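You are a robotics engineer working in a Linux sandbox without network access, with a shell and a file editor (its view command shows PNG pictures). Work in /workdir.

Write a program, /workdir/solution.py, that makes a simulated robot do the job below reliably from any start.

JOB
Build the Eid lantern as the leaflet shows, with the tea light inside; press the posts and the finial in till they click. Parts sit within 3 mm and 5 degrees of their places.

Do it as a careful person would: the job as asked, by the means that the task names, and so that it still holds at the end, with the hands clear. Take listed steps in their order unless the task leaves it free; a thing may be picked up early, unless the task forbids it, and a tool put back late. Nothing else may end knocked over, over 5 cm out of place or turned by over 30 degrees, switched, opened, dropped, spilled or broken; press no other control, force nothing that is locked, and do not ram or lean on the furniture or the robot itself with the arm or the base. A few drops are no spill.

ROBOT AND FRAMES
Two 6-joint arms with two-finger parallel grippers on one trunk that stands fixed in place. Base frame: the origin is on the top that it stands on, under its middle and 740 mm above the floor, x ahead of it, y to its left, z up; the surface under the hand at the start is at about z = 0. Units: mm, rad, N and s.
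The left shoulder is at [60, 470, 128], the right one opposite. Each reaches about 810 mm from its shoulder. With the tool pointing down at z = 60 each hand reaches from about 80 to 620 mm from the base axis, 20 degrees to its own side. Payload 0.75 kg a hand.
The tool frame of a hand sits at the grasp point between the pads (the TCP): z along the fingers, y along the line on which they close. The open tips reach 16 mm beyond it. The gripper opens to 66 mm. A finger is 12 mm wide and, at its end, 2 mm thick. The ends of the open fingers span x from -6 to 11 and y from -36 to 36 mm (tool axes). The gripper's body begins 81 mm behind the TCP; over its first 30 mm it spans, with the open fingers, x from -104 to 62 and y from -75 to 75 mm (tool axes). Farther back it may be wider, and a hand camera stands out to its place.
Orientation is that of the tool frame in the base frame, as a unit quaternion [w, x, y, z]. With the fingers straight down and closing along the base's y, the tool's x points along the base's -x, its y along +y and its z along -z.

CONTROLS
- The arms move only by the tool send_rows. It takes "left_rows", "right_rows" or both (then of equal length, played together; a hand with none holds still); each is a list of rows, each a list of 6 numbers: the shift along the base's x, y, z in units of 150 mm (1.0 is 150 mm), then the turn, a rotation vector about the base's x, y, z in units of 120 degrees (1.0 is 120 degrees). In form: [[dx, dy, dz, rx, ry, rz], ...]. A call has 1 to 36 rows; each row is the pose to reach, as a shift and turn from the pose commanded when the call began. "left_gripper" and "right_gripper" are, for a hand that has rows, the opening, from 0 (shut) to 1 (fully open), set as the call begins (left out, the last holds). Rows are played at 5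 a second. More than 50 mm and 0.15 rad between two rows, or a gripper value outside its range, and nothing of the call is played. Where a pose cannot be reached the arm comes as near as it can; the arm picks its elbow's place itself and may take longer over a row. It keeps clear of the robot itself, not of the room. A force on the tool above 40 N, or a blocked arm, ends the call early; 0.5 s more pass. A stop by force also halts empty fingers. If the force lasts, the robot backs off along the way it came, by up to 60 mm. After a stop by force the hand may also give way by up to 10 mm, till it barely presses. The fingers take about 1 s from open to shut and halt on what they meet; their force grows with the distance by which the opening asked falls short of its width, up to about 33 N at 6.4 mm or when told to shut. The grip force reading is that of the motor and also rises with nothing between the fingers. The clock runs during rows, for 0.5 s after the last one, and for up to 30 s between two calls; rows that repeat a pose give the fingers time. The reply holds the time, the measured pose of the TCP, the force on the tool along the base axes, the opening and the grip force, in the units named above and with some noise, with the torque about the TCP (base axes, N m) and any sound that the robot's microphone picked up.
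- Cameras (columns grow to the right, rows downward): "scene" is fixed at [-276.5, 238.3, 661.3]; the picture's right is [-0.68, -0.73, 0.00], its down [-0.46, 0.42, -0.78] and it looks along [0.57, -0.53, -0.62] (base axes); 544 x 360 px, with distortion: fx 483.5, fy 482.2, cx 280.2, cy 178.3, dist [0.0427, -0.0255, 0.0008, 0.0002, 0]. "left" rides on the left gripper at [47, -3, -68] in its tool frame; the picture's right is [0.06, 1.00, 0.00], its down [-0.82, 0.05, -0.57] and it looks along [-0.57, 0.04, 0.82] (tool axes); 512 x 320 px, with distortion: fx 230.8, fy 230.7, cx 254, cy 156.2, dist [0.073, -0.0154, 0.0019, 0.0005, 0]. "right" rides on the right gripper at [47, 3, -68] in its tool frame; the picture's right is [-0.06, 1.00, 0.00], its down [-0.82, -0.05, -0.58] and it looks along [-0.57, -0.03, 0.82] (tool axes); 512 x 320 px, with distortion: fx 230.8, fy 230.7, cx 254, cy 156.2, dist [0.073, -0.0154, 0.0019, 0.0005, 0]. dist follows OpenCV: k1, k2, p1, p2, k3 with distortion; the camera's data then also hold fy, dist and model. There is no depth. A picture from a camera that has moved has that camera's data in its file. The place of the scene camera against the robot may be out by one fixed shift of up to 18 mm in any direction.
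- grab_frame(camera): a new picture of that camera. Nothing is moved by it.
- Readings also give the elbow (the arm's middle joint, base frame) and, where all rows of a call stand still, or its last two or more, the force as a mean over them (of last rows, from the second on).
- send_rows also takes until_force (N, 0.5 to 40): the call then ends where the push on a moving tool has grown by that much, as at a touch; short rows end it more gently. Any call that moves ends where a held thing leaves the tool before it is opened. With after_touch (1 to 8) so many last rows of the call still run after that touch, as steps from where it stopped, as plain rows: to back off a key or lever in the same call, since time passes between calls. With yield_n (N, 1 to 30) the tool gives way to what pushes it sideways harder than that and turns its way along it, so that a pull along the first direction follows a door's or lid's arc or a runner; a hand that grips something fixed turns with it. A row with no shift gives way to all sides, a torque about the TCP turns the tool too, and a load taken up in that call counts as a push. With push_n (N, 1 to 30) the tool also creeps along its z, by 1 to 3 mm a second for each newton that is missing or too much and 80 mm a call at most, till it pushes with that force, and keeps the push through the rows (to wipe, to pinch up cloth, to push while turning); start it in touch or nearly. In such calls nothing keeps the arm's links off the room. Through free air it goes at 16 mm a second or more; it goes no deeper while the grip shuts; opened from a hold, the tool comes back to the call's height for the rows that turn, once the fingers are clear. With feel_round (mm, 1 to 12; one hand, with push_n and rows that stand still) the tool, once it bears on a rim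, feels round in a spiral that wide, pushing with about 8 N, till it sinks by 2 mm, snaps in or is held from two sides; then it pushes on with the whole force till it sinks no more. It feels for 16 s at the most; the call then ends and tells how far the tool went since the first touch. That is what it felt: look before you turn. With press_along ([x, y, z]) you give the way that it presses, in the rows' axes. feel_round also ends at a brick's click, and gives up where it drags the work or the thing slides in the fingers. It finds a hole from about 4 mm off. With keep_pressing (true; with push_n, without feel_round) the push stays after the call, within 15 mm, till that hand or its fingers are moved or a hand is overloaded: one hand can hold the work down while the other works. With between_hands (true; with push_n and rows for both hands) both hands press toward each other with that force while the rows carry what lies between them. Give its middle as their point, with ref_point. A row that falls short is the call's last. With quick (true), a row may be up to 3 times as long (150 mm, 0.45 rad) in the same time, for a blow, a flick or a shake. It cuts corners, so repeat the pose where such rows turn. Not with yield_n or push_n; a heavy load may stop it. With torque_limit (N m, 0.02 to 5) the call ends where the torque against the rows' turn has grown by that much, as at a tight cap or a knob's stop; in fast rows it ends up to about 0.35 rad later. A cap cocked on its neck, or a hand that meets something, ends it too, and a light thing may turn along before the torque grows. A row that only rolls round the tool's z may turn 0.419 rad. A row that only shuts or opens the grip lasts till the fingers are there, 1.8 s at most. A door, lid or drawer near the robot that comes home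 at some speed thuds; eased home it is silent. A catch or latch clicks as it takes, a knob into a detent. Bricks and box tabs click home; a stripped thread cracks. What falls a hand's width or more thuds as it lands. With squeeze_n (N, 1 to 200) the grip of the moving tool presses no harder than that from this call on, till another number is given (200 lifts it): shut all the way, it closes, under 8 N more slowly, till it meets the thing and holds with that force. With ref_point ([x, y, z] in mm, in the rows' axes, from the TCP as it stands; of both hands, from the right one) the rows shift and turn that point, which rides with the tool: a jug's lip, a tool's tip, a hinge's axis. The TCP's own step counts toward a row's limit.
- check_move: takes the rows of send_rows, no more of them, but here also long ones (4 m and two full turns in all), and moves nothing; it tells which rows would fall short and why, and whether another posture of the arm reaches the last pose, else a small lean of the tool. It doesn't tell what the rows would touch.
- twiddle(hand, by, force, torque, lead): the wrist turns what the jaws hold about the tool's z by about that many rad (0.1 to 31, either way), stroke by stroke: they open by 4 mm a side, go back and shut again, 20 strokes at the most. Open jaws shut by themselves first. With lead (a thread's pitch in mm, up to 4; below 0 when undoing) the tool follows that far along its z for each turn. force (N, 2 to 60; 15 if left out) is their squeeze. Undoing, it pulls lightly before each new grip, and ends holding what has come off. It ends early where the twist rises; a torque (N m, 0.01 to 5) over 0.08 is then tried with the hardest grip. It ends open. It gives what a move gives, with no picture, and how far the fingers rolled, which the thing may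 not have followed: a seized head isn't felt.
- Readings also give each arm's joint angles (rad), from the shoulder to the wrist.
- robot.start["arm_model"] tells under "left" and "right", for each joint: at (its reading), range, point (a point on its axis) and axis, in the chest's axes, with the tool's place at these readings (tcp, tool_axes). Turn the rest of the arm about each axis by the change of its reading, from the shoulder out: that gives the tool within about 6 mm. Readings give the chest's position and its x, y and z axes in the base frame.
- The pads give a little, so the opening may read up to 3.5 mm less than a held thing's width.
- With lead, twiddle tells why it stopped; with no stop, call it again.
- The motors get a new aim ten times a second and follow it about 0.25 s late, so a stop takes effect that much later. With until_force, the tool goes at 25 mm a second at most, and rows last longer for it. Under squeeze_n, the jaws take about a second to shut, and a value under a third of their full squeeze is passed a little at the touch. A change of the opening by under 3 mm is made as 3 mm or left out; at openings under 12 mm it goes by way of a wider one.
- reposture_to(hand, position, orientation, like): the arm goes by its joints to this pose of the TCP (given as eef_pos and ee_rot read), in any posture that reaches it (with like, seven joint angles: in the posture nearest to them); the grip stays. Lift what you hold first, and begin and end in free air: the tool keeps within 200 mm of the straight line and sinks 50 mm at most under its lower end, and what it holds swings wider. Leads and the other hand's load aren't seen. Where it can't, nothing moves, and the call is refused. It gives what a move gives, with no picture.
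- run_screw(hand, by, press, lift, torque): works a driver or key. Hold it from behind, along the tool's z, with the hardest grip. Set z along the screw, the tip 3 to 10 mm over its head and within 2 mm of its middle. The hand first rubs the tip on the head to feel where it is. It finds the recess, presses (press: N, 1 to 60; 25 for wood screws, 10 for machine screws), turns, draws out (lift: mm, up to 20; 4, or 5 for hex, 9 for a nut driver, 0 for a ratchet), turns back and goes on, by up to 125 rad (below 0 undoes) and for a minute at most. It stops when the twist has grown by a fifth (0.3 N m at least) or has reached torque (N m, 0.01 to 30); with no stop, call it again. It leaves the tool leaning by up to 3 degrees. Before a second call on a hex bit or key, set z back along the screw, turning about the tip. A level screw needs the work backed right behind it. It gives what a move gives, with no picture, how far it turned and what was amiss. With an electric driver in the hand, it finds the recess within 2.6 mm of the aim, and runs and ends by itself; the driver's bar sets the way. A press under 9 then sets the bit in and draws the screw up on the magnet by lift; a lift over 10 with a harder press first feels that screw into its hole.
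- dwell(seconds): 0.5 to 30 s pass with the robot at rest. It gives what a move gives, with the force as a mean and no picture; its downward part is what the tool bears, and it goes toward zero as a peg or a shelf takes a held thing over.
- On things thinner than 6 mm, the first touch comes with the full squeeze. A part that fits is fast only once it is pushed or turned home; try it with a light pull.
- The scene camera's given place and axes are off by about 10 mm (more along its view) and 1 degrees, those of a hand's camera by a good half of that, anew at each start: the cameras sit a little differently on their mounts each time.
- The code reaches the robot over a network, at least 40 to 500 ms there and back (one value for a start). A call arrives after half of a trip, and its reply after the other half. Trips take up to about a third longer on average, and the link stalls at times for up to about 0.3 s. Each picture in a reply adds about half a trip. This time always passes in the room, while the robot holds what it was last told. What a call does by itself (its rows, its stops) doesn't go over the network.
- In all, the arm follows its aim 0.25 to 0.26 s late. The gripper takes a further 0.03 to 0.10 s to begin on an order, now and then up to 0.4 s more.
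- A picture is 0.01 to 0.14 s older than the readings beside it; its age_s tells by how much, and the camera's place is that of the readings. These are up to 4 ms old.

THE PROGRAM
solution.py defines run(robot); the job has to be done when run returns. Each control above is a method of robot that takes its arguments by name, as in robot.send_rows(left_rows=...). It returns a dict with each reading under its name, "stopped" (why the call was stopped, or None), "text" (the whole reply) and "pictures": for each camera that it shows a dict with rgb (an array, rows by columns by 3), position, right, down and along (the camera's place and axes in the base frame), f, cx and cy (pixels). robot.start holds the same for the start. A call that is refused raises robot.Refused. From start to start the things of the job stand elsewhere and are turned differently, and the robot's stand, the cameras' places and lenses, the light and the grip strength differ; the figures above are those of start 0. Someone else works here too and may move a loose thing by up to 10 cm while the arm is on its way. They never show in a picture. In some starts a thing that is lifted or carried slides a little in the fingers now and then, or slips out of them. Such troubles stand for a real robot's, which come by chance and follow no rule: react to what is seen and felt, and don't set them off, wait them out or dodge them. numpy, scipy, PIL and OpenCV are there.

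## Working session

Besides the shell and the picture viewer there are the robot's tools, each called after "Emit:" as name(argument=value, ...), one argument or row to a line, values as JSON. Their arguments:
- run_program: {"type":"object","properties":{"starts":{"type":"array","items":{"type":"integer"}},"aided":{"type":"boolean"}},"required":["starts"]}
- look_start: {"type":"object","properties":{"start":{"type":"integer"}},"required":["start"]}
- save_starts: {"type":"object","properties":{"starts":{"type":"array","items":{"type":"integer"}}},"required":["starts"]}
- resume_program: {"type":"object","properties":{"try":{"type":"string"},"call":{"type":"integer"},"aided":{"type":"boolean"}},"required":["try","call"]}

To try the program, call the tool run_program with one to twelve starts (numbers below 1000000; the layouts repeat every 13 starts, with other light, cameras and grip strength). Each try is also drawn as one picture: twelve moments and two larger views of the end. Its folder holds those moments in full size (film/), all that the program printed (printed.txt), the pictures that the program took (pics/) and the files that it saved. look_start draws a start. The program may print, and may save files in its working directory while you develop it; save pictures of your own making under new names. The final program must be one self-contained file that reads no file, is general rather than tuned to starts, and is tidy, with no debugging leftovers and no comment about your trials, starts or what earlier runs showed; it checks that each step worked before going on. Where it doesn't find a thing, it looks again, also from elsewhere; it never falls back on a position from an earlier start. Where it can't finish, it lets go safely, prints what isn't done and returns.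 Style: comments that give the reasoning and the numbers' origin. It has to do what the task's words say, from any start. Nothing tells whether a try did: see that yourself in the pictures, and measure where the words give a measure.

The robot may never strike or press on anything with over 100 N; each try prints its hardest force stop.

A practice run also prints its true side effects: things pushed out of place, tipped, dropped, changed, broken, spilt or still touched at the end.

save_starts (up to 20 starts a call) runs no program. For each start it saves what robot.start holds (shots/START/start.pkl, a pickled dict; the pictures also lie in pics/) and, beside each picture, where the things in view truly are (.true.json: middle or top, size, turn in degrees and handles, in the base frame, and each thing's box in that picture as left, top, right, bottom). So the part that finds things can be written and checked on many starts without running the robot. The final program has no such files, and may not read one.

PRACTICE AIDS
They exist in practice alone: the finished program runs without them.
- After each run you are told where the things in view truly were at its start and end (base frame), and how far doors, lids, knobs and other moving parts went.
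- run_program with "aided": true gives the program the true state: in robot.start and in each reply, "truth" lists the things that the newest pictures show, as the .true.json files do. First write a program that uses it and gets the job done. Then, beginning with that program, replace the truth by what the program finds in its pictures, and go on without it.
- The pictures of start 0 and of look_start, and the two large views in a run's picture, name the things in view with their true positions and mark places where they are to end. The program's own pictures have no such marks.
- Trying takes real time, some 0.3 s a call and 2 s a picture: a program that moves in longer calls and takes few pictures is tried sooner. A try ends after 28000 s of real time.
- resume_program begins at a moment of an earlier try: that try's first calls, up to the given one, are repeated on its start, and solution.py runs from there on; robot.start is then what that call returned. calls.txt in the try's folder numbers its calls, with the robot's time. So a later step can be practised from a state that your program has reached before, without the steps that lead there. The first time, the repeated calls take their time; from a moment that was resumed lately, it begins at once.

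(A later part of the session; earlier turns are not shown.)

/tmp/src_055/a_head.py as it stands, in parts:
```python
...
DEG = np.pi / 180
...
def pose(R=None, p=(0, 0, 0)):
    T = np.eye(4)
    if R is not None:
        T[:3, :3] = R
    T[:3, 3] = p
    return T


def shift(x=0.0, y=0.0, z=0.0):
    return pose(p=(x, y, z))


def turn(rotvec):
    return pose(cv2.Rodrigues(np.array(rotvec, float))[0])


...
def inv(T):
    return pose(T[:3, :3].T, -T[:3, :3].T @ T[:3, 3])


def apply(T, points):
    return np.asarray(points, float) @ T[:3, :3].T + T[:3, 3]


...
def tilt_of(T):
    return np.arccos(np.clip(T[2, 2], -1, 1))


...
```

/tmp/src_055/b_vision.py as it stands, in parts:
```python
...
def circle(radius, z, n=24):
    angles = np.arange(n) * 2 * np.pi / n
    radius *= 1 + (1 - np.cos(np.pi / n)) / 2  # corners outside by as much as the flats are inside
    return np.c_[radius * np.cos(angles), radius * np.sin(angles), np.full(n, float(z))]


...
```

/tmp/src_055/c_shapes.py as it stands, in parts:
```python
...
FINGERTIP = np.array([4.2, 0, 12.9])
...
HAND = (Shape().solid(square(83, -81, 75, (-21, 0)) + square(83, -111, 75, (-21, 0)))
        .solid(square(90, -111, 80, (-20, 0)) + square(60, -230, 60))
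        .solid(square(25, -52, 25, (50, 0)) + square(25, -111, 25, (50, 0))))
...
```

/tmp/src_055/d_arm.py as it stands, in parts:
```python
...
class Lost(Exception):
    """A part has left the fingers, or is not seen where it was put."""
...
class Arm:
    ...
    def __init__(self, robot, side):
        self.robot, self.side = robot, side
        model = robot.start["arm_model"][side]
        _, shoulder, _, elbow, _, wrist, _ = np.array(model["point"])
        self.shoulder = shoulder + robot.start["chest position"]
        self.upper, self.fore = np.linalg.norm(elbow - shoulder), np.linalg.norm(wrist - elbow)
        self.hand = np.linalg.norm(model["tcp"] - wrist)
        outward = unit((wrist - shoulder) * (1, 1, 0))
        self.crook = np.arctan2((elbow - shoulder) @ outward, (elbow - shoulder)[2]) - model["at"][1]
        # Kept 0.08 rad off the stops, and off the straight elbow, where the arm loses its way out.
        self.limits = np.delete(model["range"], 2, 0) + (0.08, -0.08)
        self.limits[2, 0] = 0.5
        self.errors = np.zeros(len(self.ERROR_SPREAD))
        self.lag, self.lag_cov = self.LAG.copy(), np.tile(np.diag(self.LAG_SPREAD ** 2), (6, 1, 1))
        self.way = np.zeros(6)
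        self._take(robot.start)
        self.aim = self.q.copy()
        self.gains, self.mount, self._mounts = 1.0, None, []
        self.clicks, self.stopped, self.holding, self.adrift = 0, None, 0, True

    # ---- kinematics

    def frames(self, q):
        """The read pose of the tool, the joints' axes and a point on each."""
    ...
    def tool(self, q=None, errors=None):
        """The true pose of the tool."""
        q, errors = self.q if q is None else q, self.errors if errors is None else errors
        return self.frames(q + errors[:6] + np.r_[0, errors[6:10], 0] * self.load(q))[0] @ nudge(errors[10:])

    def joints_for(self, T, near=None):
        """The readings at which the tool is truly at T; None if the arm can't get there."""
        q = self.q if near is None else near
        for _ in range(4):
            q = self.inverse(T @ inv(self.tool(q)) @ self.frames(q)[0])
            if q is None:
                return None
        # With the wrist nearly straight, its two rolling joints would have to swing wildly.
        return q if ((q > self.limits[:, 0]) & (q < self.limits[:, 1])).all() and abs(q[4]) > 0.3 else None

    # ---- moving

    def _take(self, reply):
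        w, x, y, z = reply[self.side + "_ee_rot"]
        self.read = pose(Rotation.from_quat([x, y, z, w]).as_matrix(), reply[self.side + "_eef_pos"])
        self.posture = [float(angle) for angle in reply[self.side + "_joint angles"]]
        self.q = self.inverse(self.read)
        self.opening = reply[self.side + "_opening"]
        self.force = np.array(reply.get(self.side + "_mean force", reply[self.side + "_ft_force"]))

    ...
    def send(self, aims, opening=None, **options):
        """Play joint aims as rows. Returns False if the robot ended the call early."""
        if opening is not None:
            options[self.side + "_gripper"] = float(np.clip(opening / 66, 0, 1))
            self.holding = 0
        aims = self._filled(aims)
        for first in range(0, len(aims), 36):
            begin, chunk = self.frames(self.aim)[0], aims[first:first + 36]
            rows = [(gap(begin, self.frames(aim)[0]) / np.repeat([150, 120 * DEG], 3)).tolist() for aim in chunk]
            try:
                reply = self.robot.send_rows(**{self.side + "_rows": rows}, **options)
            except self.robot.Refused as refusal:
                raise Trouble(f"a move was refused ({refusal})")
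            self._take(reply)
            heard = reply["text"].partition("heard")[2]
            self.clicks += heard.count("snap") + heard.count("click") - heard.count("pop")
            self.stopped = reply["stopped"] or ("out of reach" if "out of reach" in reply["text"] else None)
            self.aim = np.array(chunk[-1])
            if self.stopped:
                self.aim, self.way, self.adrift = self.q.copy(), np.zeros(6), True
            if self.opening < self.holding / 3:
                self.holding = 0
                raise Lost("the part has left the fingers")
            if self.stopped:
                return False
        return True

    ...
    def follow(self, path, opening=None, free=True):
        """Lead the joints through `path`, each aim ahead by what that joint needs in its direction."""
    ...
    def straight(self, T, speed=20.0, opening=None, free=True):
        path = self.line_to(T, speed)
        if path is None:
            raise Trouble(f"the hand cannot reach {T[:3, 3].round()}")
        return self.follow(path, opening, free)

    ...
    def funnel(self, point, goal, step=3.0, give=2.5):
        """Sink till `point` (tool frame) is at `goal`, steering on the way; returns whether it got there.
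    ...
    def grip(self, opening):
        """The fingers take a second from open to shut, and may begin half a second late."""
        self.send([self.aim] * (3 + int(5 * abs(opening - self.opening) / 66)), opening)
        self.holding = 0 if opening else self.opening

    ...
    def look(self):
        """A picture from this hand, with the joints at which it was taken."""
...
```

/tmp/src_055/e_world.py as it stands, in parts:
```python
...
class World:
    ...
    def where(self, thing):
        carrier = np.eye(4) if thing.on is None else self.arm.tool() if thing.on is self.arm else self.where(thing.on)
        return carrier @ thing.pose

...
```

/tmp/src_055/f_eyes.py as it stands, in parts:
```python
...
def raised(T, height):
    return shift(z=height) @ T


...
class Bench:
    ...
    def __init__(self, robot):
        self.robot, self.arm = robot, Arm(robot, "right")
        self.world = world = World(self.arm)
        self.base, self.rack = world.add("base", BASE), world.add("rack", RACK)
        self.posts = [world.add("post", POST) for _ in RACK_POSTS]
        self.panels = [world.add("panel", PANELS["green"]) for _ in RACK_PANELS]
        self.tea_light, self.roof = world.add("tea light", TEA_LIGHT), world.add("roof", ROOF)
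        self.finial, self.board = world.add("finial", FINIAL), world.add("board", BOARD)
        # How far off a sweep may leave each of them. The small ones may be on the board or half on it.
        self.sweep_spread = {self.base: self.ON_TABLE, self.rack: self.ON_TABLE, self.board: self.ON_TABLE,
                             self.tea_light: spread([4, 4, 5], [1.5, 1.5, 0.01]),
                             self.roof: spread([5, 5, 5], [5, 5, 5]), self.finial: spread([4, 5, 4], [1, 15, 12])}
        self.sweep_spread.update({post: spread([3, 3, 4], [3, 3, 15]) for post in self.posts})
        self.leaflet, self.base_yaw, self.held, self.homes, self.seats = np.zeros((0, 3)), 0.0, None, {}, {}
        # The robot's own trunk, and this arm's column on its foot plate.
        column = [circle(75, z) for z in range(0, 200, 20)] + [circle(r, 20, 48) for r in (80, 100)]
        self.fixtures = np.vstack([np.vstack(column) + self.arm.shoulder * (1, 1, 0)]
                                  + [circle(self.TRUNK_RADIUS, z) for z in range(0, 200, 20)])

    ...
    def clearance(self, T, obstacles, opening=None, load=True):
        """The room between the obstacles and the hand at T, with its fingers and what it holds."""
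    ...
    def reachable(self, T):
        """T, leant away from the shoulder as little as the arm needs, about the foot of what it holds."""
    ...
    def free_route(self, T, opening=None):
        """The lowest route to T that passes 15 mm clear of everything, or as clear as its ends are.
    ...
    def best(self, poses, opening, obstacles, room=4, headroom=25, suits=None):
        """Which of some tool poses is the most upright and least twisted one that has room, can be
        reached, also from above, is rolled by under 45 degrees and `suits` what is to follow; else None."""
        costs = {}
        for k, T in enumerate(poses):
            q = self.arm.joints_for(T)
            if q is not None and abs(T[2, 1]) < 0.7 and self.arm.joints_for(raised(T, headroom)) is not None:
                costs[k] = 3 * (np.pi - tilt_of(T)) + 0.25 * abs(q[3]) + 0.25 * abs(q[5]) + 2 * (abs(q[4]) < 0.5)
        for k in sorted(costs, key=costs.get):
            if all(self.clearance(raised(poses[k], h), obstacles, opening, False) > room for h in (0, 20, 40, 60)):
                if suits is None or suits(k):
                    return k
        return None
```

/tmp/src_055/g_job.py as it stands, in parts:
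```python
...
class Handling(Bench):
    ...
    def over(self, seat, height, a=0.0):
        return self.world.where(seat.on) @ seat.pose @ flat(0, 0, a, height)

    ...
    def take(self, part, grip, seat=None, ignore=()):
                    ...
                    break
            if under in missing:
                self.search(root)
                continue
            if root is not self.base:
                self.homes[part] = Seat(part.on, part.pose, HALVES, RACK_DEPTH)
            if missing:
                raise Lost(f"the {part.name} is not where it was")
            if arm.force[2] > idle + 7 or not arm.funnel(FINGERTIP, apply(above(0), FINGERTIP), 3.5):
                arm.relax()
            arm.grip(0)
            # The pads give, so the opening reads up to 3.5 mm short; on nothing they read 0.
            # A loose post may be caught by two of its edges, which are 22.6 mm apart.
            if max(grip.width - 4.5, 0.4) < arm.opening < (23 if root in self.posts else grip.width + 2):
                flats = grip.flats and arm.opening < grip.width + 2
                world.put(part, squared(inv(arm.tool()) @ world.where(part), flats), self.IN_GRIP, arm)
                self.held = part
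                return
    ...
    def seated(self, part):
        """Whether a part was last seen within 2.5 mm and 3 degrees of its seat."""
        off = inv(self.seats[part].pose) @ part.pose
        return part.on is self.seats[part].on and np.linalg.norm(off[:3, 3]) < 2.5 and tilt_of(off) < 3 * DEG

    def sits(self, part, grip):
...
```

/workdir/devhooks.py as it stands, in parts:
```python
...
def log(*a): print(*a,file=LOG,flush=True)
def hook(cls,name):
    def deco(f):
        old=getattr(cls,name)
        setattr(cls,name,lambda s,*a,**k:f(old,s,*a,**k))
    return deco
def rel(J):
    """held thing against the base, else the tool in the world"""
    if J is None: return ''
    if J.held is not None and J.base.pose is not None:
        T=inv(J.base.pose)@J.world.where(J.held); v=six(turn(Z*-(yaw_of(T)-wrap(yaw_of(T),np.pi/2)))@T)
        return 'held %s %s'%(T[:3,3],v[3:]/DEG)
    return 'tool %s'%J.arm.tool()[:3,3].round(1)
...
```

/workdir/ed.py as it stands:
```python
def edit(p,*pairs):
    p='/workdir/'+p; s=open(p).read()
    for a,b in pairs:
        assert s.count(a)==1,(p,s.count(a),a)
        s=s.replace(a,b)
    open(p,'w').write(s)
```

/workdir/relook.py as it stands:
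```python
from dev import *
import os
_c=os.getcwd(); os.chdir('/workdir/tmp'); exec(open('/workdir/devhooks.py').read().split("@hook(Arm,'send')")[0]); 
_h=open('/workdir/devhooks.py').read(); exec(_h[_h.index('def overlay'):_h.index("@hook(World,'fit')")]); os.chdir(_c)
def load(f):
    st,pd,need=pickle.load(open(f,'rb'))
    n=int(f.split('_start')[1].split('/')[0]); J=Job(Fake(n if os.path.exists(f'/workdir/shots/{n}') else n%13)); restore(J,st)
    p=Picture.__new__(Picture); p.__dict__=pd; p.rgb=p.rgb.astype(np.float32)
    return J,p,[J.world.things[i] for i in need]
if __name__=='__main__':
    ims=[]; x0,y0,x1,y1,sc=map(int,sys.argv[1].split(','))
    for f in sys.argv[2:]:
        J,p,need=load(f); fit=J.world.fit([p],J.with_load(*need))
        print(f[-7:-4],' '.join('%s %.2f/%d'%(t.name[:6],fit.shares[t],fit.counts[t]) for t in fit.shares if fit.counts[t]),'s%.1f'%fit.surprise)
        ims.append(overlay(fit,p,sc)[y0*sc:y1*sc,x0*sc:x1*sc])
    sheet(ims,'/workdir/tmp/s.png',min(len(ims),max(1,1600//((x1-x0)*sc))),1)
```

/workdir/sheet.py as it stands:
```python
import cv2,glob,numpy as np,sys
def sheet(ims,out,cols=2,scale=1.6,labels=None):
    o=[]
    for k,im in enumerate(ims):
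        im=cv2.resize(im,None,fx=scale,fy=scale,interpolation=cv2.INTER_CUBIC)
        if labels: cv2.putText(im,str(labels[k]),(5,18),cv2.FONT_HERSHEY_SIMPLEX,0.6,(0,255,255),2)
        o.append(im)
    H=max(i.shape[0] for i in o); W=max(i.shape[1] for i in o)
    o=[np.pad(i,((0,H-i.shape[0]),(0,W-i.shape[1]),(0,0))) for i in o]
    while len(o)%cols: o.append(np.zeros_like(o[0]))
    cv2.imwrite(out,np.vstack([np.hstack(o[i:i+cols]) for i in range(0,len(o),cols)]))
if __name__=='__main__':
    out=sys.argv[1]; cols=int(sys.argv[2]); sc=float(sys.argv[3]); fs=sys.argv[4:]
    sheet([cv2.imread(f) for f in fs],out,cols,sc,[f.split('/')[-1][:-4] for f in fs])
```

```bash
cd /workdir && sed -n 1,95p runs/056_start95/log.txt | cut -c1-250 | grep -v "^ *[0-9]* *[0-9.]* inch" | head -80
```

```text
  2    3.8 survey   tool [ 298.  -399.6  287.1] F [ 3.4 -0.3  2.2] o65.9  
  5    7.6 survey   tool [ 151.1 -219.3  283.8] F [1.6 2.4 2.2] o65.9  
  7    9.8 survey   tool [ 271.1 -220.4  279.7] F [-1.2 -2.1 -2.4] o65.9  
  9   12.0 survey   tool [ 378.9 -219.2  269. ] F [-3.5 -2.5 -2.2] o65.9  
 11   15.2 survey   tool [289.  -99.5 259.5] F [-2.2 -2.5 -1.6] o65.9  
 12   look finial 0.85/74 s1.4   -> tool [ 291.8 -104.2  256.1]
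 12   look finial 0.96/28 s0.1   -> tool [ 291.8 -104.3  256.1]
 12   look board 0.86/112 s0.8   -> tool [ 291.5 -104.3  257.6]
 12   look board 0.97/61 s0.9   -> tool [ 291.4 -104.3  257.6]
== checkpoint survey call 12 t 15.2
== checkpoint 00 call 12 t 15.2
 13   32.9 travel   tool [ 204.3 -489.5   70.7] F [ 2.9 -0.9  0.1] o27.1 out of reach right hand out of reach, approached as far as the arm can: row 18 (row 18: the arm would meet the robot's body; short by 3.0 mm and 0.017 rad)
   !! Trouble the arm was stopped on its way (out of reach)
   !! SHOVE finial [ 190.17 -475.19    7.69]
 13   !! SEARCH finial
   found finial [ 190.55 -474.79    5.72   91.19   26.37   35.52]
   shoved to [ 190.55 -474.79    5.72]
 15   44.2 travel   tool [ 189.8 -498.8   68.8] F [ 2.4 -2.3  1.1] o27.1  
 16   look finial 0.86/99 s1.4   -> tool [ 191.  -499.3   69.2]
 17   45.5 straight tool [ 190.6 -499.    68.8] F [ 1.4 -2.5  0.7] o27.1 out of reach right hand out of reach, approached as far as the arm can: row 1 (row 1: the arm would meet the robot's body; short by 6.0 mm and 0.017 rad)
 26   55.5 relax    tool [ 203.1 -488.6   48.2] F [ 2.1 -1.2 -0.5] o27.1  
 27   57.6 grip     tool [ 202.8 -488.3   48.4] F [ 1.5 -1.2 -0.2] o0.0  
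 28   59.8 grip     tool [ 202.8 -488.4   48.1] F [ 1.  -0.7  0.3] o27.1  
 29   61.6 travel   tool [ 191.6 -496.8   67.4] F [ 1.1  1.9 -1.9] o26.9  
 30   look finial 0.81/93 s1.5   -> tool [ 191.5 -496.9   67.4]
 31   62.9 straight tool [ 192.1 -497.1   66.3] F [ 1.3 -0.2  1.8] o27.1 out of reach right hand out of reach, approached as far as the arm can: row 1 (row 1: the arm would meet the robot's body; short by 6.0 mm and 0.0 rad)
 40   73.0 relax    tool [ 203.1 -489.5   44.4] F [ 1.5 -1.2 -0.2] o27.1  
 41   75.1 grip     tool [ 203.  -489.3   44.9] F [ 1.6 -1.2 -0.6] o0.0  
 42   77.2 grip     tool [ 203.  -489.    44.8] F [ 0.8 -0.3  0.2] o27.1  
 43   78.8 travel   tool [ 191.5 -497.3   66.9] F [ 1.3 -0.3 -2.5] o26.9  
 44   look finial 0.82/97 s0.8   -> tool [ 191.4 -497.4   66.9]
 45   80.0 straight tool [ 192.4 -498.    65.3] F [ 1.1 -1.8  0.6] o27.1 out of reach right hand out of reach, approached as far as the arm can: row 1 (row 1: the arm would meet the robot's body; short by 4.0 mm and 0.0 rad)
 53   88.8 relax    tool [ 202.8 -488.7   44.3] F [ 0.3 -0.4 -0.9] o27.1  
 54   91.0 grip     tool [ 202.7 -488.7   44.3] F [ 0.8 -1.  -0.5] o0.0  
 55   93.1 grip     tool [ 202.7 -488.5   44.3] F [ 0.7 -0.7 -0.5] o27.1  
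 56   94.8 travel   tool [ 191.8 -495.7   67.3] F [ 1.8  0.3 -2.3] o26.9  
 57   look finial 0.80/100 s0.6   -> tool [ 191.7 -495.8   67.3]
 58   96.3 straight tool [ 193.7 -494.9   63.6] F [ 0.5 -0.9  1.3] o27.1 out of reach right hand out of reach, approached as far as the arm can: row 2 (row 2: the arm would meet the robot's body; short by 10.0 mm and 0.0 rad)
 66  105.3 relax    tool [ 202.8 -488.7   44.5] F [ 0.3 -0.1 -0.4] o27.1  
 67  107.4 grip     tool [ 202.8 -488.8   44.6] F [ 1.  -0.5 -0.6] o0.0  
 68  109.5 grip     tool [ 202.7 -488.9   44.6] F [ 1.1 -0.6 -0.6] o27.1  
   !! Trouble the finial could not be gripped
   !! SHOVE finial [ 191.4  -474.13    4.35]
 68   !! SEARCH finial
   found finial [ 191.64 -473.88    8.38   90.16   26.57   33.55]
   shoved to [ 191.64 -473.88    8.38]
 70  123.8 travel   tool [ 202.7 -487.8   72.4] F [-0.2  0.2 -2.4] o27.1  
 71   look finial 0.89/99 s1.5   -> tool [ 203.  -488.1   72.2]
 72  126.0 straight tool [ 202.9 -487.9   30.5] F [ 0.2 -0.7  1.1] o27.1  
 73   look finial 0.83/126 s1.7   -> tool [ 203.  -487.8   30.4]
 74  127.5 straight tool [ 202.7 -488.    22.4] F [-3.4 -3.  29.6] o26.2  
 75  128.9 relax    tool [ 202.8 -487.8   22.9] F [-0.3 -1.9  7.3] o26.7  
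 76  130.9 grip     tool [ 204.1 -486.8   23.3] F [ 1.2 -0.9  5.1] o15.8  
 77  133.0 straight held [ -69.81 -282.07   39.82] [88.43 33.16 31.32] F [-0.1 -0.2 -1.1] o15.8  
 78  136.2 travel   held [  -3.86 -379.93   35.81] [91.7   3.64  4.  ] F [-1.   0.7 -0.1] o15.8  
 79   !! SLIDE finial [ 2.37 -0.96 -0.99  1.16  2.92 -1.49]
 79   look finial 0.84/97 s0.1  grip [ 0.03 -0.01 -0.06  0.03 -0.05 -0.01] -> held [  -5.49 -381.2    37.54] [94.44  5.75  5.05]
 80  138.2 straight held [  -2.32 -379.77   17.99] [91.73  3.38  3.63] F [ 0.2 -0.6  1.1] o15.8  
 85  143.9 relax    held [  -1.22 -380.97    7.94] [91.39  2.51  3.38] F [1.2 0.1 0. ] o15.8  
 86  145.4 grip     held [  -1.12 -380.84    7.84] [91.4   2.44  3.27] F [ 1.  -0.7 -0.5] o26.9  
 87  147.4 rise     tool [ 273.4 -572.4   69.4] F [-0.5  0.4 -1.1] o26.9  
```

```bash
cd /workdir && cat dev.py | head -30; cat > t_guard.py <<'EOF'
from relook import *
for n in (16,30,44,57,71,73):
    J,p,need=load('runs/056_start95/look_%03d.pkl'%n)
    a=J.arm; T=a.frames(p.q)[0]; _,axes,pts=a.frames(p.q)
    print(n,'q',p.q.round(2),'tool',T[:3,3].round(),'z',T[:3,2].round(2),'x',T[:3,0].round(2),'wrist',(pts[3]-a.shoulder*(1,1,0)).round(),'clear %.1f'%J.clearance(a.tool(p.q),J.fixtures,27))
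    c=apply(T,HAND.corners); r=np.linalg.norm(c[:,:2]-a.shoulder[:2],axis=1); print('   nearest corners',[(HAND.corners[i].tolist(),round(r[i]),round(c[i,2])) for i in np.argsort(r)[:3]])
EOF
python3 t_guard.py; grep -l "robot's body" runs/0[345]*/log.txt; grep -h "out of reach" runs/0[45]*/log.txt | sed 's/.*(row [0-9]*: //;s/;.*//' | sort | uniq -c
```

```text
import glob, pickle, sys, json
for f in sorted(glob.glob('/workdir/src/*.py')):
    exec(compile(open(f).read(), f, 'exec'))
np.set_printoptions(precision=2, suppress=True, linewidth=200)
from sheet import sheet
def qmat(q): return Rotation.from_quat([q[1],q[2],q[3],q[0]]).as_matrix()
def draw(fit, pic, scale=3, crop=None, gamma=0.75):
    im=(255*np.clip(pic.rgb/255,0,1)**gamma).astype(np.uint8)[:,:,::-1]
    im=cv2.resize(im,None,fx=scale,fy=scale,interpolation=cv2.INTER_CUBIC)
    for i,m in fit.marks.items():
        if m.picture is not pic or not len(m.points): continue
        T=fit.items[i][2]
        g,w=m.choose(T,1.5); uv=pic.project(apply(T,m.points))
        for p,ww in zip(uv,w):
            c=tuple(int(v) for v in ((p+0.5)*scale-0.5)*16)
            cv2.circle(im,c,16,(0,255,0) if ww>0.15 else (0,0,255),-1,cv2.LINE_AA,4)
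    if crop is not None:
        x0,y0,x1,y1=[int(c*scale) for c in crop]; im=im[y0:y1,x0:x1]
    return im
def resid(fit):
    out=[]
    for i,m in fit.marks.items():
        T=fit.items[i][2]; g,w=m.choose(T,1.5); r=g; k=w>0.15
        out.append(r[k])
    r=np.concatenate(out); return float(np.sqrt(np.mean(r**2))) if len(r) else 0
class Fake:
    def __init__(s,n): s.start=pickle.load(open(f'/workdir/shots/{n}/start.pkl','rb'))
def survey_data(n):
    f=sorted(glob.glob(f'/workdir/runs/01[23]_start{n}/out.pkl'))[-1]
    return pickle.load(open(f,'rb'))
16 q [-0.68 -0.32  2.56  0.35  1.31  0.02] tool [ 199. -499.   72.] z [-0.07  0.48 -0.88] x [-0.63  0.66  0.41] wrist [ 153. -125.  246.] clear 0.0
   nearest corners [([75.0, -25.0, -52.0], 79, 141), ([62.0, -75.0, -81.0], 86, 148), ([70.0, -80.0, -111.0], 93, 177)]
30 q [-0.69 -0.31  2.56  0.36  1.3  -0.01] tool [ 200. -497.   70.] z [-0.06  0.49 -0.87] x [-0.65  0.64  0.41] wrist [ 153. -126.  243.] clear -1.0
   nearest corners [([75.0, -25.0, -52.0], 78, 139), ([62.0, -75.0, -81.0], 86, 145), ([75.0, -25.0, -111.0], 93, 190)]
44 q [-0.69 -0.31  2.56  0.36  1.3  -0.01] tool [ 200. -498.   69.] z [-0.06  0.49 -0.87] x [-0.64  0.64  0.41] wrist [ 153. -126.  243.] clear -1.1
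   nearest corners [([75.0, -25.0, -52.0], 79, 138), ([62.0, -75.0, -81.0], 86, 145), ([75.0, -25.0, -111.0], 94, 190)]
57 q [-0.68 -0.31  2.56  0.36  1.3  -0.  ] tool [ 200. -496.   70.] z [-0.07  0.49 -0.87] x [-0.65  0.64  0.41] wrist [ 154. -125.  243.] clear -1.9
   nearest corners [([75.0, -25.0, -52.0], 79, 139), ([62.0, -75.0, -81.0], 86, 145), ([70.0, -80.0, -111.0], 93, 173)]
71 q [-0.43 -0.27  2.48  0.25  1.33  0.38] tool [ 211. -486.   74.] z [-0.23  0.38 -0.9 ] x [-0.55  0.71  0.44] wrist [198. -91. 253.] clear 14.6
   nearest corners [([62.0, -75.0, -81.0], 89, 171), ([70.0, -80.0, -111.0], 92, 202), ([62.0, -75.0, -111.0], 101, 198)]
73 q [-0.43 -0.15  2.55  0.27  1.13  0.33] tool [ 211. -486.   32.] z [-0.23  0.37 -0.9 ] x [-0.55  0.71  0.43] wrist [197. -90. 212.] clear 11.3
   nearest corners [([62.0, -75.0, -81.0], 89, 129), ([70.0, -80.0, -111.0], 92, 159), ([62.0, -75.0, -111.0], 100, 156)]
runs/030_start17/log.txt
runs/044_start43/log.txt
runs/049_start56/log.txt
runs/051_start77/log.txt
runs/056_start95/log.txt
      6    !! Trouble the arm was stopped on its way (out of reach)
     15 the arm would meet the robot's body
```

```bash
cd /workdir && grep -h -A1 "robot's body" runs/030_start17/log.txt runs/044_start43/log.txt runs/049_start56/log.txt runs/051_start77/log.txt | sed 's/out of reach right hand out of reach, approached as far as the arm can://' | cut -c1-200; python3 - <<'EOF'
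import re
s=open('/workdir/runs/056_start95/log.txt').read().split('\n')
print('\n'.join(l[:230] for l in s[20:30]))
EOF
```

```text
 15   42.8 straight tool [ 203.  -489.6   41.3] F [ 0.5 -0.8  1.7] o27.0  row 4 (row 4: the arm would meet the robot's body; short by 4.0 mm and 0.0 rad)
 15   !! SEARCH finial
--
 29   49.1 inch     tool [ 189.2 -468.1   23.5] F [-0.1 -1.1  2. ] o27.0  row 1 (row 1: the arm would meet the robot's body; short by 5.0 mm and 0.0 rad)
 30   50.3 relax    tool [ 189.  -467.5   23.2] F [0.8 0.2 0.4] o27.0  
--
 13   34.2 travel   tool [ 210.6 -490.3   88.6] F [1.  0.6 0.7] o27.1  row 17 (row 17: the arm would meet the robot's body; short by 23.0 mm and 0.105 rad)
   !! Trouble the arm was stopped on its way (out of reach)
--
592  932.4 travel   tool [ -9.4  46.8 259.3] F [ 0.3 -2.1 -0.7] o65.5  row 2 (row 2: the arm would meet the robot's body; short by 22.0 mm and 0.052 rad)
   !! Trouble the arm was stopped on its way (out of reach)
593  933.3 travel   tool [ -9.1  46.6 260.1] F [ 0.7 -2.8 -1.2] o65.5  row 1 (row 1: the arm would meet the robot's body; short by 24.0 mm and 0.035 rad)
   !! Trouble the arm was stopped on its way (out of reach)
594  934.1 travel   tool [ -9.1  46.6 260.4] F [-0.1 -2.8 -1.9] o65.5  row 1 (row 1: the arm would meet the robot's body; short by 29.0 mm and 0.052 rad)
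   !! Trouble the arm was stopped on its way (out of reach)
595  935.0 travel   tool [ -9.3  46.1 261.3] F [-0.5 -2.7 -2.9] o65.5  row 1 (row 1: the arm would meet the robot's body; short by 26.0 mm and 0.052 rad)
   !! Trouble the arm was stopped on its way (out of reach)
 18   46.6 inch     tool [ 200.6 -490.3   66.9] F [-0.3 -1.   0.8] o27.1  
 19   47.7 inch     tool [ 202.5 -489.9   64.3] F [ 0.4 -1.1  1.3] o27.1  
 20   48.8 inch     tool [ 203.2 -489.3   60.3] F [-0.5 -0.9  0.8] o27.1  
 21   49.9 inch     tool [ 202.9 -489.2   57.1] F [ 0.4 -0.5  1.5] o27.1  
 22   51.1 inch     tool [ 203.  -489.3   54.1] F [-0.6  0.4  1.4] o27.1  
 23   52.2 inch     tool [ 202.8 -488.9   51. ] F [ 0.5 -1.   1.5] o27.1  
 24   53.3 inch     tool [ 202.1 -488.6   48.6] F [ 0.6 -0.1  0.9] o27.1  
 25   54.2 inch     tool [ 202.  -488.6   48.5] F [ 0.3 -0.1  0.8] o27.1 out of reach right hand out of reach, approached as far as the arm can: row 1 (row 1: the arm would meet the robot's body; short by 4.0 mm and 0.0 rad)
 26   55.5 relax    tool [ 203.1 -488.6   48.2] F [ 2.1 -1.2 -0.5] o27.1  
 27   57.6 grip     tool [ 202.8 -488.3   48.4] F [ 1.5 -1.2 -0.2] o0.0  
```

```bash
cd /workdir && grep -h "seated roof" runs/05[046]_start*/log.txt | sed 's/.*\[//;s/\]//' | python3 -c "
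import sys,numpy as np
a=np.array([[float(x) for x in l.split()] for l in sys.stdin]); print(len(a)); print('lat',np.sort(np.hypot(a[:,0],a[:,1]))[-8:].round(1)); print('z',np.sort(a[:,2]).round(1)); print('tilt',np.sort(np.hypot(a[:,3],a[:,4]))[-6:].round(1))"
for p in "tea light" finial "panel"; do grep -h "seated.*$p" runs/05[46]_start*/log.txt | sed 's/.*\[//;s/\]//' | python3 -c "
import sys,numpy as np
a=np.array([[float(x) for x in l.split()] for l in sys.stdin]); print('$p',len(a),'lat',np.sort(np.hypot(a[:,0],a[:,1]))[-4:].round(1),'z',np.sort(a[:,2])[[0,1,-3,-2,-1]].round(1),'tilt',np.sort(np.hypot(a[:,3],a[:,4]))[-3:].round(1),'yaw',np.sort(abs(a[:,5]))[-3:].round(1))"; done; grep -n -A28 "LOST finial" runs/056_start99/log.txt | grep -v " inch " | cut -c1-190 | sed -n 1,22p
```

```text
35
lat [1.2 1.3 1.3 1.5 1.7 1.8 1.8 2.3]
z [-1.6 -1.6 -1.3 -0.8 -0.7 -0.7 -0.6 -0.6 -0.6 -0.6 -0.5 -0.5 -0.5 -0.5
 -0.4 -0.4 -0.4 -0.3 -0.3 -0.2 -0.2 -0.2 -0.2 -0.2 -0.2 -0.2 -0.   0.1
  0.1  0.1  0.2  0.2  0.2  0.4  0.5]
tilt [0.5 0.5 0.6 0.9 1.  1.1]
tea light 24 lat [0.9 1.  1.1 1.3] z [-0.7 -0.7  0.2  0.2  0.3] tilt [1.  1.1 1.1] yaw [0. 0. 0.]
finial 24 lat [0.1 0.2 0.2 0.2] z [-0.2 -0.1 -0.  -0.  -0. ] tilt [0.1 0.1 0.1] yaw [0.1 0.1 0.1]
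panel 99 lat [0.2 1.1 1.1 1.1] z [-1.  -0.7  2.7  3.1  3.2] tilt [0.8 0.8 0.8] yaw [0.2 0.2 0.2]
383:367  608.7 !! LOST finial held [  41.05 -149.2    46.51] [60.67 69.33 25.61] o0.0 stopped in row 7 (right hand): the held thing left the tool; the commanded pose is now the measured one 
384-368  610.2 grip     held [  41.37 -149.49   46.58] [60.75 69.08 25.72] F [-0.2 -0.3  0.3] o0.0  
385-369  612.2 rise     tool [ 282.5 -390.7  106.4] F [ 0.3 -0.1 -1.7] o0.0  
386-370   !! SEARCH finial
387-   found finial [ 275.28 -375.52   14.66 -104.41  -24.64 -112.58]
388-372  617.6 travel   tool [ 295.2 -383.5   83.1] F [-1.6  0.6 -0.2] o26.9  
389-373   look finial 0.48/84 s1.0   -> tool [ 295.1 -383.6   83.4]
390-374  620.3 straight tool [ 291.1 -373.1   42. ] F [1.5 0.  1.3] o26.9  
391-375   look finial 0.50/115 s1.3   -> tool [ 290.7 -372.8   42. ]
392-376  622.0 straight tool [ 289.8 -370.7   30.4] F [-0.1  0.6  1.2] o26.9  
395-379  625.9 relax    tool [ 289.8 -369.3   27.3] F [-0.5 -1.   2. ] o26.9  
396-380  628.0 grip     tool [ 290.4 -369.4   27.3] F [-0.2 -0.8  0.4] o16.4  
397-381  630.2 straight held [  28.94 -146.87   46.36] [ 29.2  -81.25  34.55] F [-0.3 -0.3 -0.9] o16.4  
398-382  636.2 travel   held [  34.46 -144.91   40.8 ] [ 44.51 -82.49 -33.51] F [-1.7 -0.6 -0.3] o16.4  
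399-383   look finial 0.35/120 s1.7 MISSING ['finial'] grip [0. 0. 0. 0. 0. 0.] -> held [  34.33 -144.08   40.8 ] [ 44.5  -82.66 -33.44]
400-383   look finial 0.35/120 s1.7 MISSING ['finial'] grip [0. 0. 0. 0. 0. 0.] -> held [  34.33 -144.08   40.8 ] [ 44.5  -82.66 -33.44]
401-384  638.5 straight held [  35.39 -144.7    24.9 ] [ 44.45 -82.55 -33.36] F [ 0.4 -0.5  1.6] o16.4  
406-389  645.0 relax    held [  35.59 -145.14   16.72] [ 44.08 -82.74 -33.57] F [-0.9 -0.4  4.4] o16.4  
407-390  646.6 grip     held [  33.34 -145.23   19.52] [ 44.58 -82.59 -34.04] F [-2.7 -0.7  8.5] o26.2  
408-391  648.7 rise     tool [ 282.4 -392.5   70.8] F [-1.  -0.5 -2.5] o27.3  
409-392  655.7 travel   tool [ 278.7 -386.2   84.2] F [ 2.1 -0.2  0.3] o27.3  
410-393   look finial 0.80/46 s1.3   -> tool [ 279.2 -386.1   84.1]
```

```bash
cd /workdir && cat x_pfall.py x_only.py x_drop.py | cut -c1-220; for f in runs/0[2-5]*/log.txt; do d=$(dirname $f); if ! grep -q "DROP\|x_drop\|def drop" $d/solution.py 2>/dev/null; then grep -H "LOST" $f | grep -v finial | cut -c1-130; fi; done
```

```text
import random
RNG=random.Random()
@hook(Job,'plan')
def _(old,s):
    old(s); RNG.seed(int(s.base.pose[0,3]*1000)); s.to_do=list(s.posts)
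DROPS={}
@hook(Handling,'pick')
def _(old,s,part,*a,**k):
    old(s,part,*a,**k)
    if part in s.posts and part not in DROPS and s.posts.index(part)>=globals().get('FROM_POST',0):
        DROPS[part]=1; seat=s.seats[part]
        ends=[s.over(seat,seat.rim,a)@inv(part.pose) for a in seat.turns]; k=s.best(ends,36,s.obstacles(),2.5)
        path=s.free_route(raised(ends[k],22)); n=RNG.randrange(1,len(path)+1)
        s.arm.follow(path[:n]); s.arm.straight(s.reachable(shift(RNG.uniform(-8,8),RNG.uniform(-8,8),4)@s.arm.tool()@turn([RNG.uniform(-.12,.12),RNG.uniform(-.12,.12),0])))
        s.arm.grip(36); log('   !! DROP',n,len(path)); raise Lost('the part has left the fingers')
def posts_true(s): return [(t['centre'],t['yaw'],t['tilt']) for t in s.robot.truth if 'post' in t['name']]
@hook(Bench,'close_ups')
def _(old,s,point):
    pics=old(s,point); post=[p for p in s.posts if p.pose is None][0]; log('   close-ups',point,len(pics))
    D=[]
    for pic in pics:
        p=copy.copy(pic); p._maps={}; p.rgb=pic.rgb.astype(np.float16); D.append(p.__dict__)
    pickle.dump((state(s),D,s.world.things.index(post),s.robot.__dict__.setdefault('alltruth',[])[-8:]),open('fall_%03d.pkl'%s.robot.n,'wb'))
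    return pics
@hook(Bench,'find_post')
def _(old,s,post,pics):
    t=time.time(); n=s.robot.n; r=old(s,post,pics)
    if s.robot.n>n: log('%3d   !! find_post'%s.robot.n,r,'%.1fs'%(time.time()-t),None if post.pose is None else (apply(post.pose,(0,0,44)),post.pose[:3,2]),'true',[t for t in posts_true(s) if t[2]>3 or t[0][2]<60])
    return r
@hook(Rec,'watch')
def _(old,s):
    old(s); s.__dict__.setdefault('alltruth',[]).append([t for t in s.truth if 'post' in t['name']])
def prelude(J): J.to_do=[p for p in J.posts if p in J.to_do]
@hook(Job,'make_room')
def _(old,s): CP[0]=1
@hook(Handling,'lay')
def _(old,s,T):
    part=s.held; log('   !! LAY',part.name,T[:3,3],'tilt %.0f'%(tilt_of(T)/DEG),'grip',six(part.pose)*[1,1,1,57.3,57.3,57.3]); old(s,T)
@hook(Handling,'hover')
def _(old,s,seat,a,looks):
    if s.held is s.finial and DROPS:
        T=s.over(seat,seat.rim+22,a)@inv(s.held.pose)
        x,y,z=DROPS.pop(0); U=s.reachable(shift(x,y,z)@T)
        s.travel(U); s.arm.grip(30); log('   !! DROP at',s.world.where(s.held)[:3,3]); raise Lost('the part has left the fingers')
    return old(s,seat,a,looks)
@hook(Bench,'search')
def _(old,s,thing):
    old(s,thing); log('   !! found at',apply(inv(s.base.pose),s.world.where(thing)[:3,3]),'true',[(t['centre'],t['yaw'],t['tilt']) for t in s.robot.truth if thing.name.split()[0] in t['name']])
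```

```bash
cd /workdir && grep -H "LOST\|left the tool" runs/0[2-5]*/log.txt | grep -v "finial" | cut -c1-140 | sed 's/runs.//;s/.log.txt//' | head -30
```

```text
026_start7:141  264.5 travel   held [ -2.89   2.73 120.42] [-0.01  0.15 -0.19] F [-1.8 -0.6 -1. ] o0.0 stopped in row 15 (right
026_start7:<run_path>.Trouble: the arm was stopped on its way (stopped in row 15 (right hand): the held thing left the tool; th
041_start39:102  152.9 !! LOST post held [-274.82   47.24  136.5 ] [-0.28 -0.54 16.64] o0.0 stopped in row 6 (right hand): the 
042_start39:102  153.4 !! LOST post held [-274.27   47.66  136.31] [ 0.34 -0.46 16.79] o0.0 stopped in row 6 (right hand): the 
042_start39:368  492.4 !! LOST roof held [  75.34 -285.25   27.51] [  2.63  -3.65 -31.48] o0.0 stopped in row 6 (right hand): t
044_start44:248  366.9 !! LOST green panel held [-27.71 180.63  86.96] [0.38 0.77 4.3 ] o0.0 stopped in row 3 (right hand): the
049_start57: 21   41.5 !! LOST tea light held [133.73  67.17  19.94] [-0.52  0.19  1.76] o8.4 stopped in row 6 (right hand): th
049_start63:351  567.7 !! LOST roof held [-233.16    8.97   21.72] [ 0.26  0.13 -6.77] o0.0 stopped in row 6 (right hand): the 
050_start67: 71  106.8 !! LOST post held [-92.8  204.67 143.82] [ 1.82  2.25 32.01] o0.0 stopped in row 6 (right hand): the hel
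050_start71: 75  134.2 !! LOST post held [ 44.23 -41.65  52.42] [-0.24 -0.09  0.3 ] o0.0 stopped in row 26 (right hand): the he
051_start77:311  508.8 !! LOST post held [-71.7   64.42  67.93] [-50.32 -86.46 -25.09] o0.0 stopped in row 5 (right hand): the 
052_start78:255  454.2 !! LOST post held [-253.11   92.71  127.8 ] [-0.29  2.71 15.32] o0.0 stopped in row 7 (right hand): the 
```

```bash
cd /workdir && cat > /tmp/e2.py <<'EOF'
from ed import edit
edit('src/d_arm.py',
('''        self.clicks, self.stopped, self.holding, self.adrift = 0, None, 0, True
''','''        self.clicks, self.stopped, self.holding, self.adrift = 0, None, 0, True
        self.barred = []
'''),
('''    # ---- moving
''','''    def balks_at(self, q):
        """Whether the robot has declined to go near these joints; 0.25 rad is some 40 mm of the hand's way."""
        return any(np.linalg.norm(q - barred) < 0.25 for barred in self.barred)

    # ---- moving
'''),
('''            self.stopped = reply["stopped"] or ("out of reach" if "out of reach" in reply["text"] else None)
            self.aim = np.array(chunk[-1])
''','''            self.stopped, self.aim = reply["stopped"], np.array(chunk[-1])
            if "out of reach" in reply["text"]:
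                self.stopped = self.stopped or "out of reach"
                self.barred.append(self.q)
'''))
edit('src/f_eyes.py',
('''        column = [circle(75, z) for z in range(0, 200, 20)] + [circle(r, 20, 48) for r in (80, 100)]
''','''        column = [circle(80, z) for z in range(0, 200, 20)] + [circle(100, 20, 48)]
'''),
('''            q = self.arm.joints_for(T)
            if q is not None and abs(T[2, 1]) < 0.7 and self.arm.joints_for(raised(T, headroom)) is not None:
''','''            q = self.arm.joints_for(T)
            above = None if q is None else self.arm.joints_for(raised(T, headroom))
            if above is not None and abs(T[2, 1]) < 0.7 and not self.arm.balks_at(above):
'''))
edit('src/g_job.py',
('''            if arm.force[2] > idle + 7 or not arm.funnel(FINGERTIP, apply(above(0), FINGERTIP), 3.5):
''','''            if arm.stopped == "out of reach":
                continue
            if arm.force[2] > idle + 7 or not arm.funnel(FINGERTIP, apply(above(0), FINGERTIP), 3.5):
'''),
('''        """Whether a part was last seen within 2.5 mm and 3 degrees of its seat."""
        off = inv(self.seats[part].pose) @ part.pose
        return part.on is self.seats[part].on and np.linalg.norm(off[:3, 3]) < 2.5 and tilt_of(off) < 3 * DEG
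''','''        """Whether a part was last seen down in its seat and upright. A near miss leaves it 4 mm high or more."""
        off = inv(self.seats[part].pose) @ part.pose
        near = np.linalg.norm(off[:2, 3]) < 3 and abs(off[2, 3]) < 2.5
        return part.on is self.seats[part].on and near and tilt_of(off) < 3 * DEG
'''))
EOF
PYTHONPATH=. python3 /tmp/e2.py && cat > x_fall.py <<'EOF'
import random
RNG=random.Random()
@hook(Job,'plan')
def _(old,s):
    old(s); RNG.seed(int(s.base.pose[0,3]*1000))
DROPS={}
def true_of(s,part): return [(t['centre'],t['yaw'],t['tilt']) for t in s.robot.truth if part.name.split()[-1] in t['name']]
@hook(Handling,'hover')
def _(old,s,seat,a,looks):
    part=s.held
    if part.name in globals().get('DROP_PARTS',('tea light','roof')) and part not in DROPS:
        DROPS[part]=1
        path=s.free_route(s.over(seat,seat.rim+looks[0][1],a)@inv(part.pose)); n=RNG.randrange(max(len(path)//4,1),len(path)+1)
        s.arm.follow(path[:n]); s.arm.straight(s.reachable(shift(RNG.uniform(-5,5),RNG.uniform(-5,5),3)@s.arm.tool()@turn([RNG.uniform(-.1,.1),RNG.uniform(-.1,.1),0])))
        s.arm.grip(min(s.arm.opening+16,66)); log('   !! DROP',part.name,n,len(path),rel(s)); s.arm.look(); log('   !! true',true_of(s,part)); raise Lost('the part has left the fingers')
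    return old(s,seat,a,looks)
@hook(Bench,'search')
def _(old,s,thing):
    try: old(s,thing)
    finally: log('   !! search ends',thing.name,None if thing.pose is None else (s.world.where(thing)[:3,3].round(),round(tilt_of(s.world.where(thing))/DEG)),'true',true_of(s,thing))
EOF
cat >> x_fall.py <<'EOF'
@hook(Job,'assemble')
def _(old,s):
    s.to_do.remove(s.finial); old(s)
EOF
./build.sh x_all.py x_fall.py
```

```text
2296 solution.py
```

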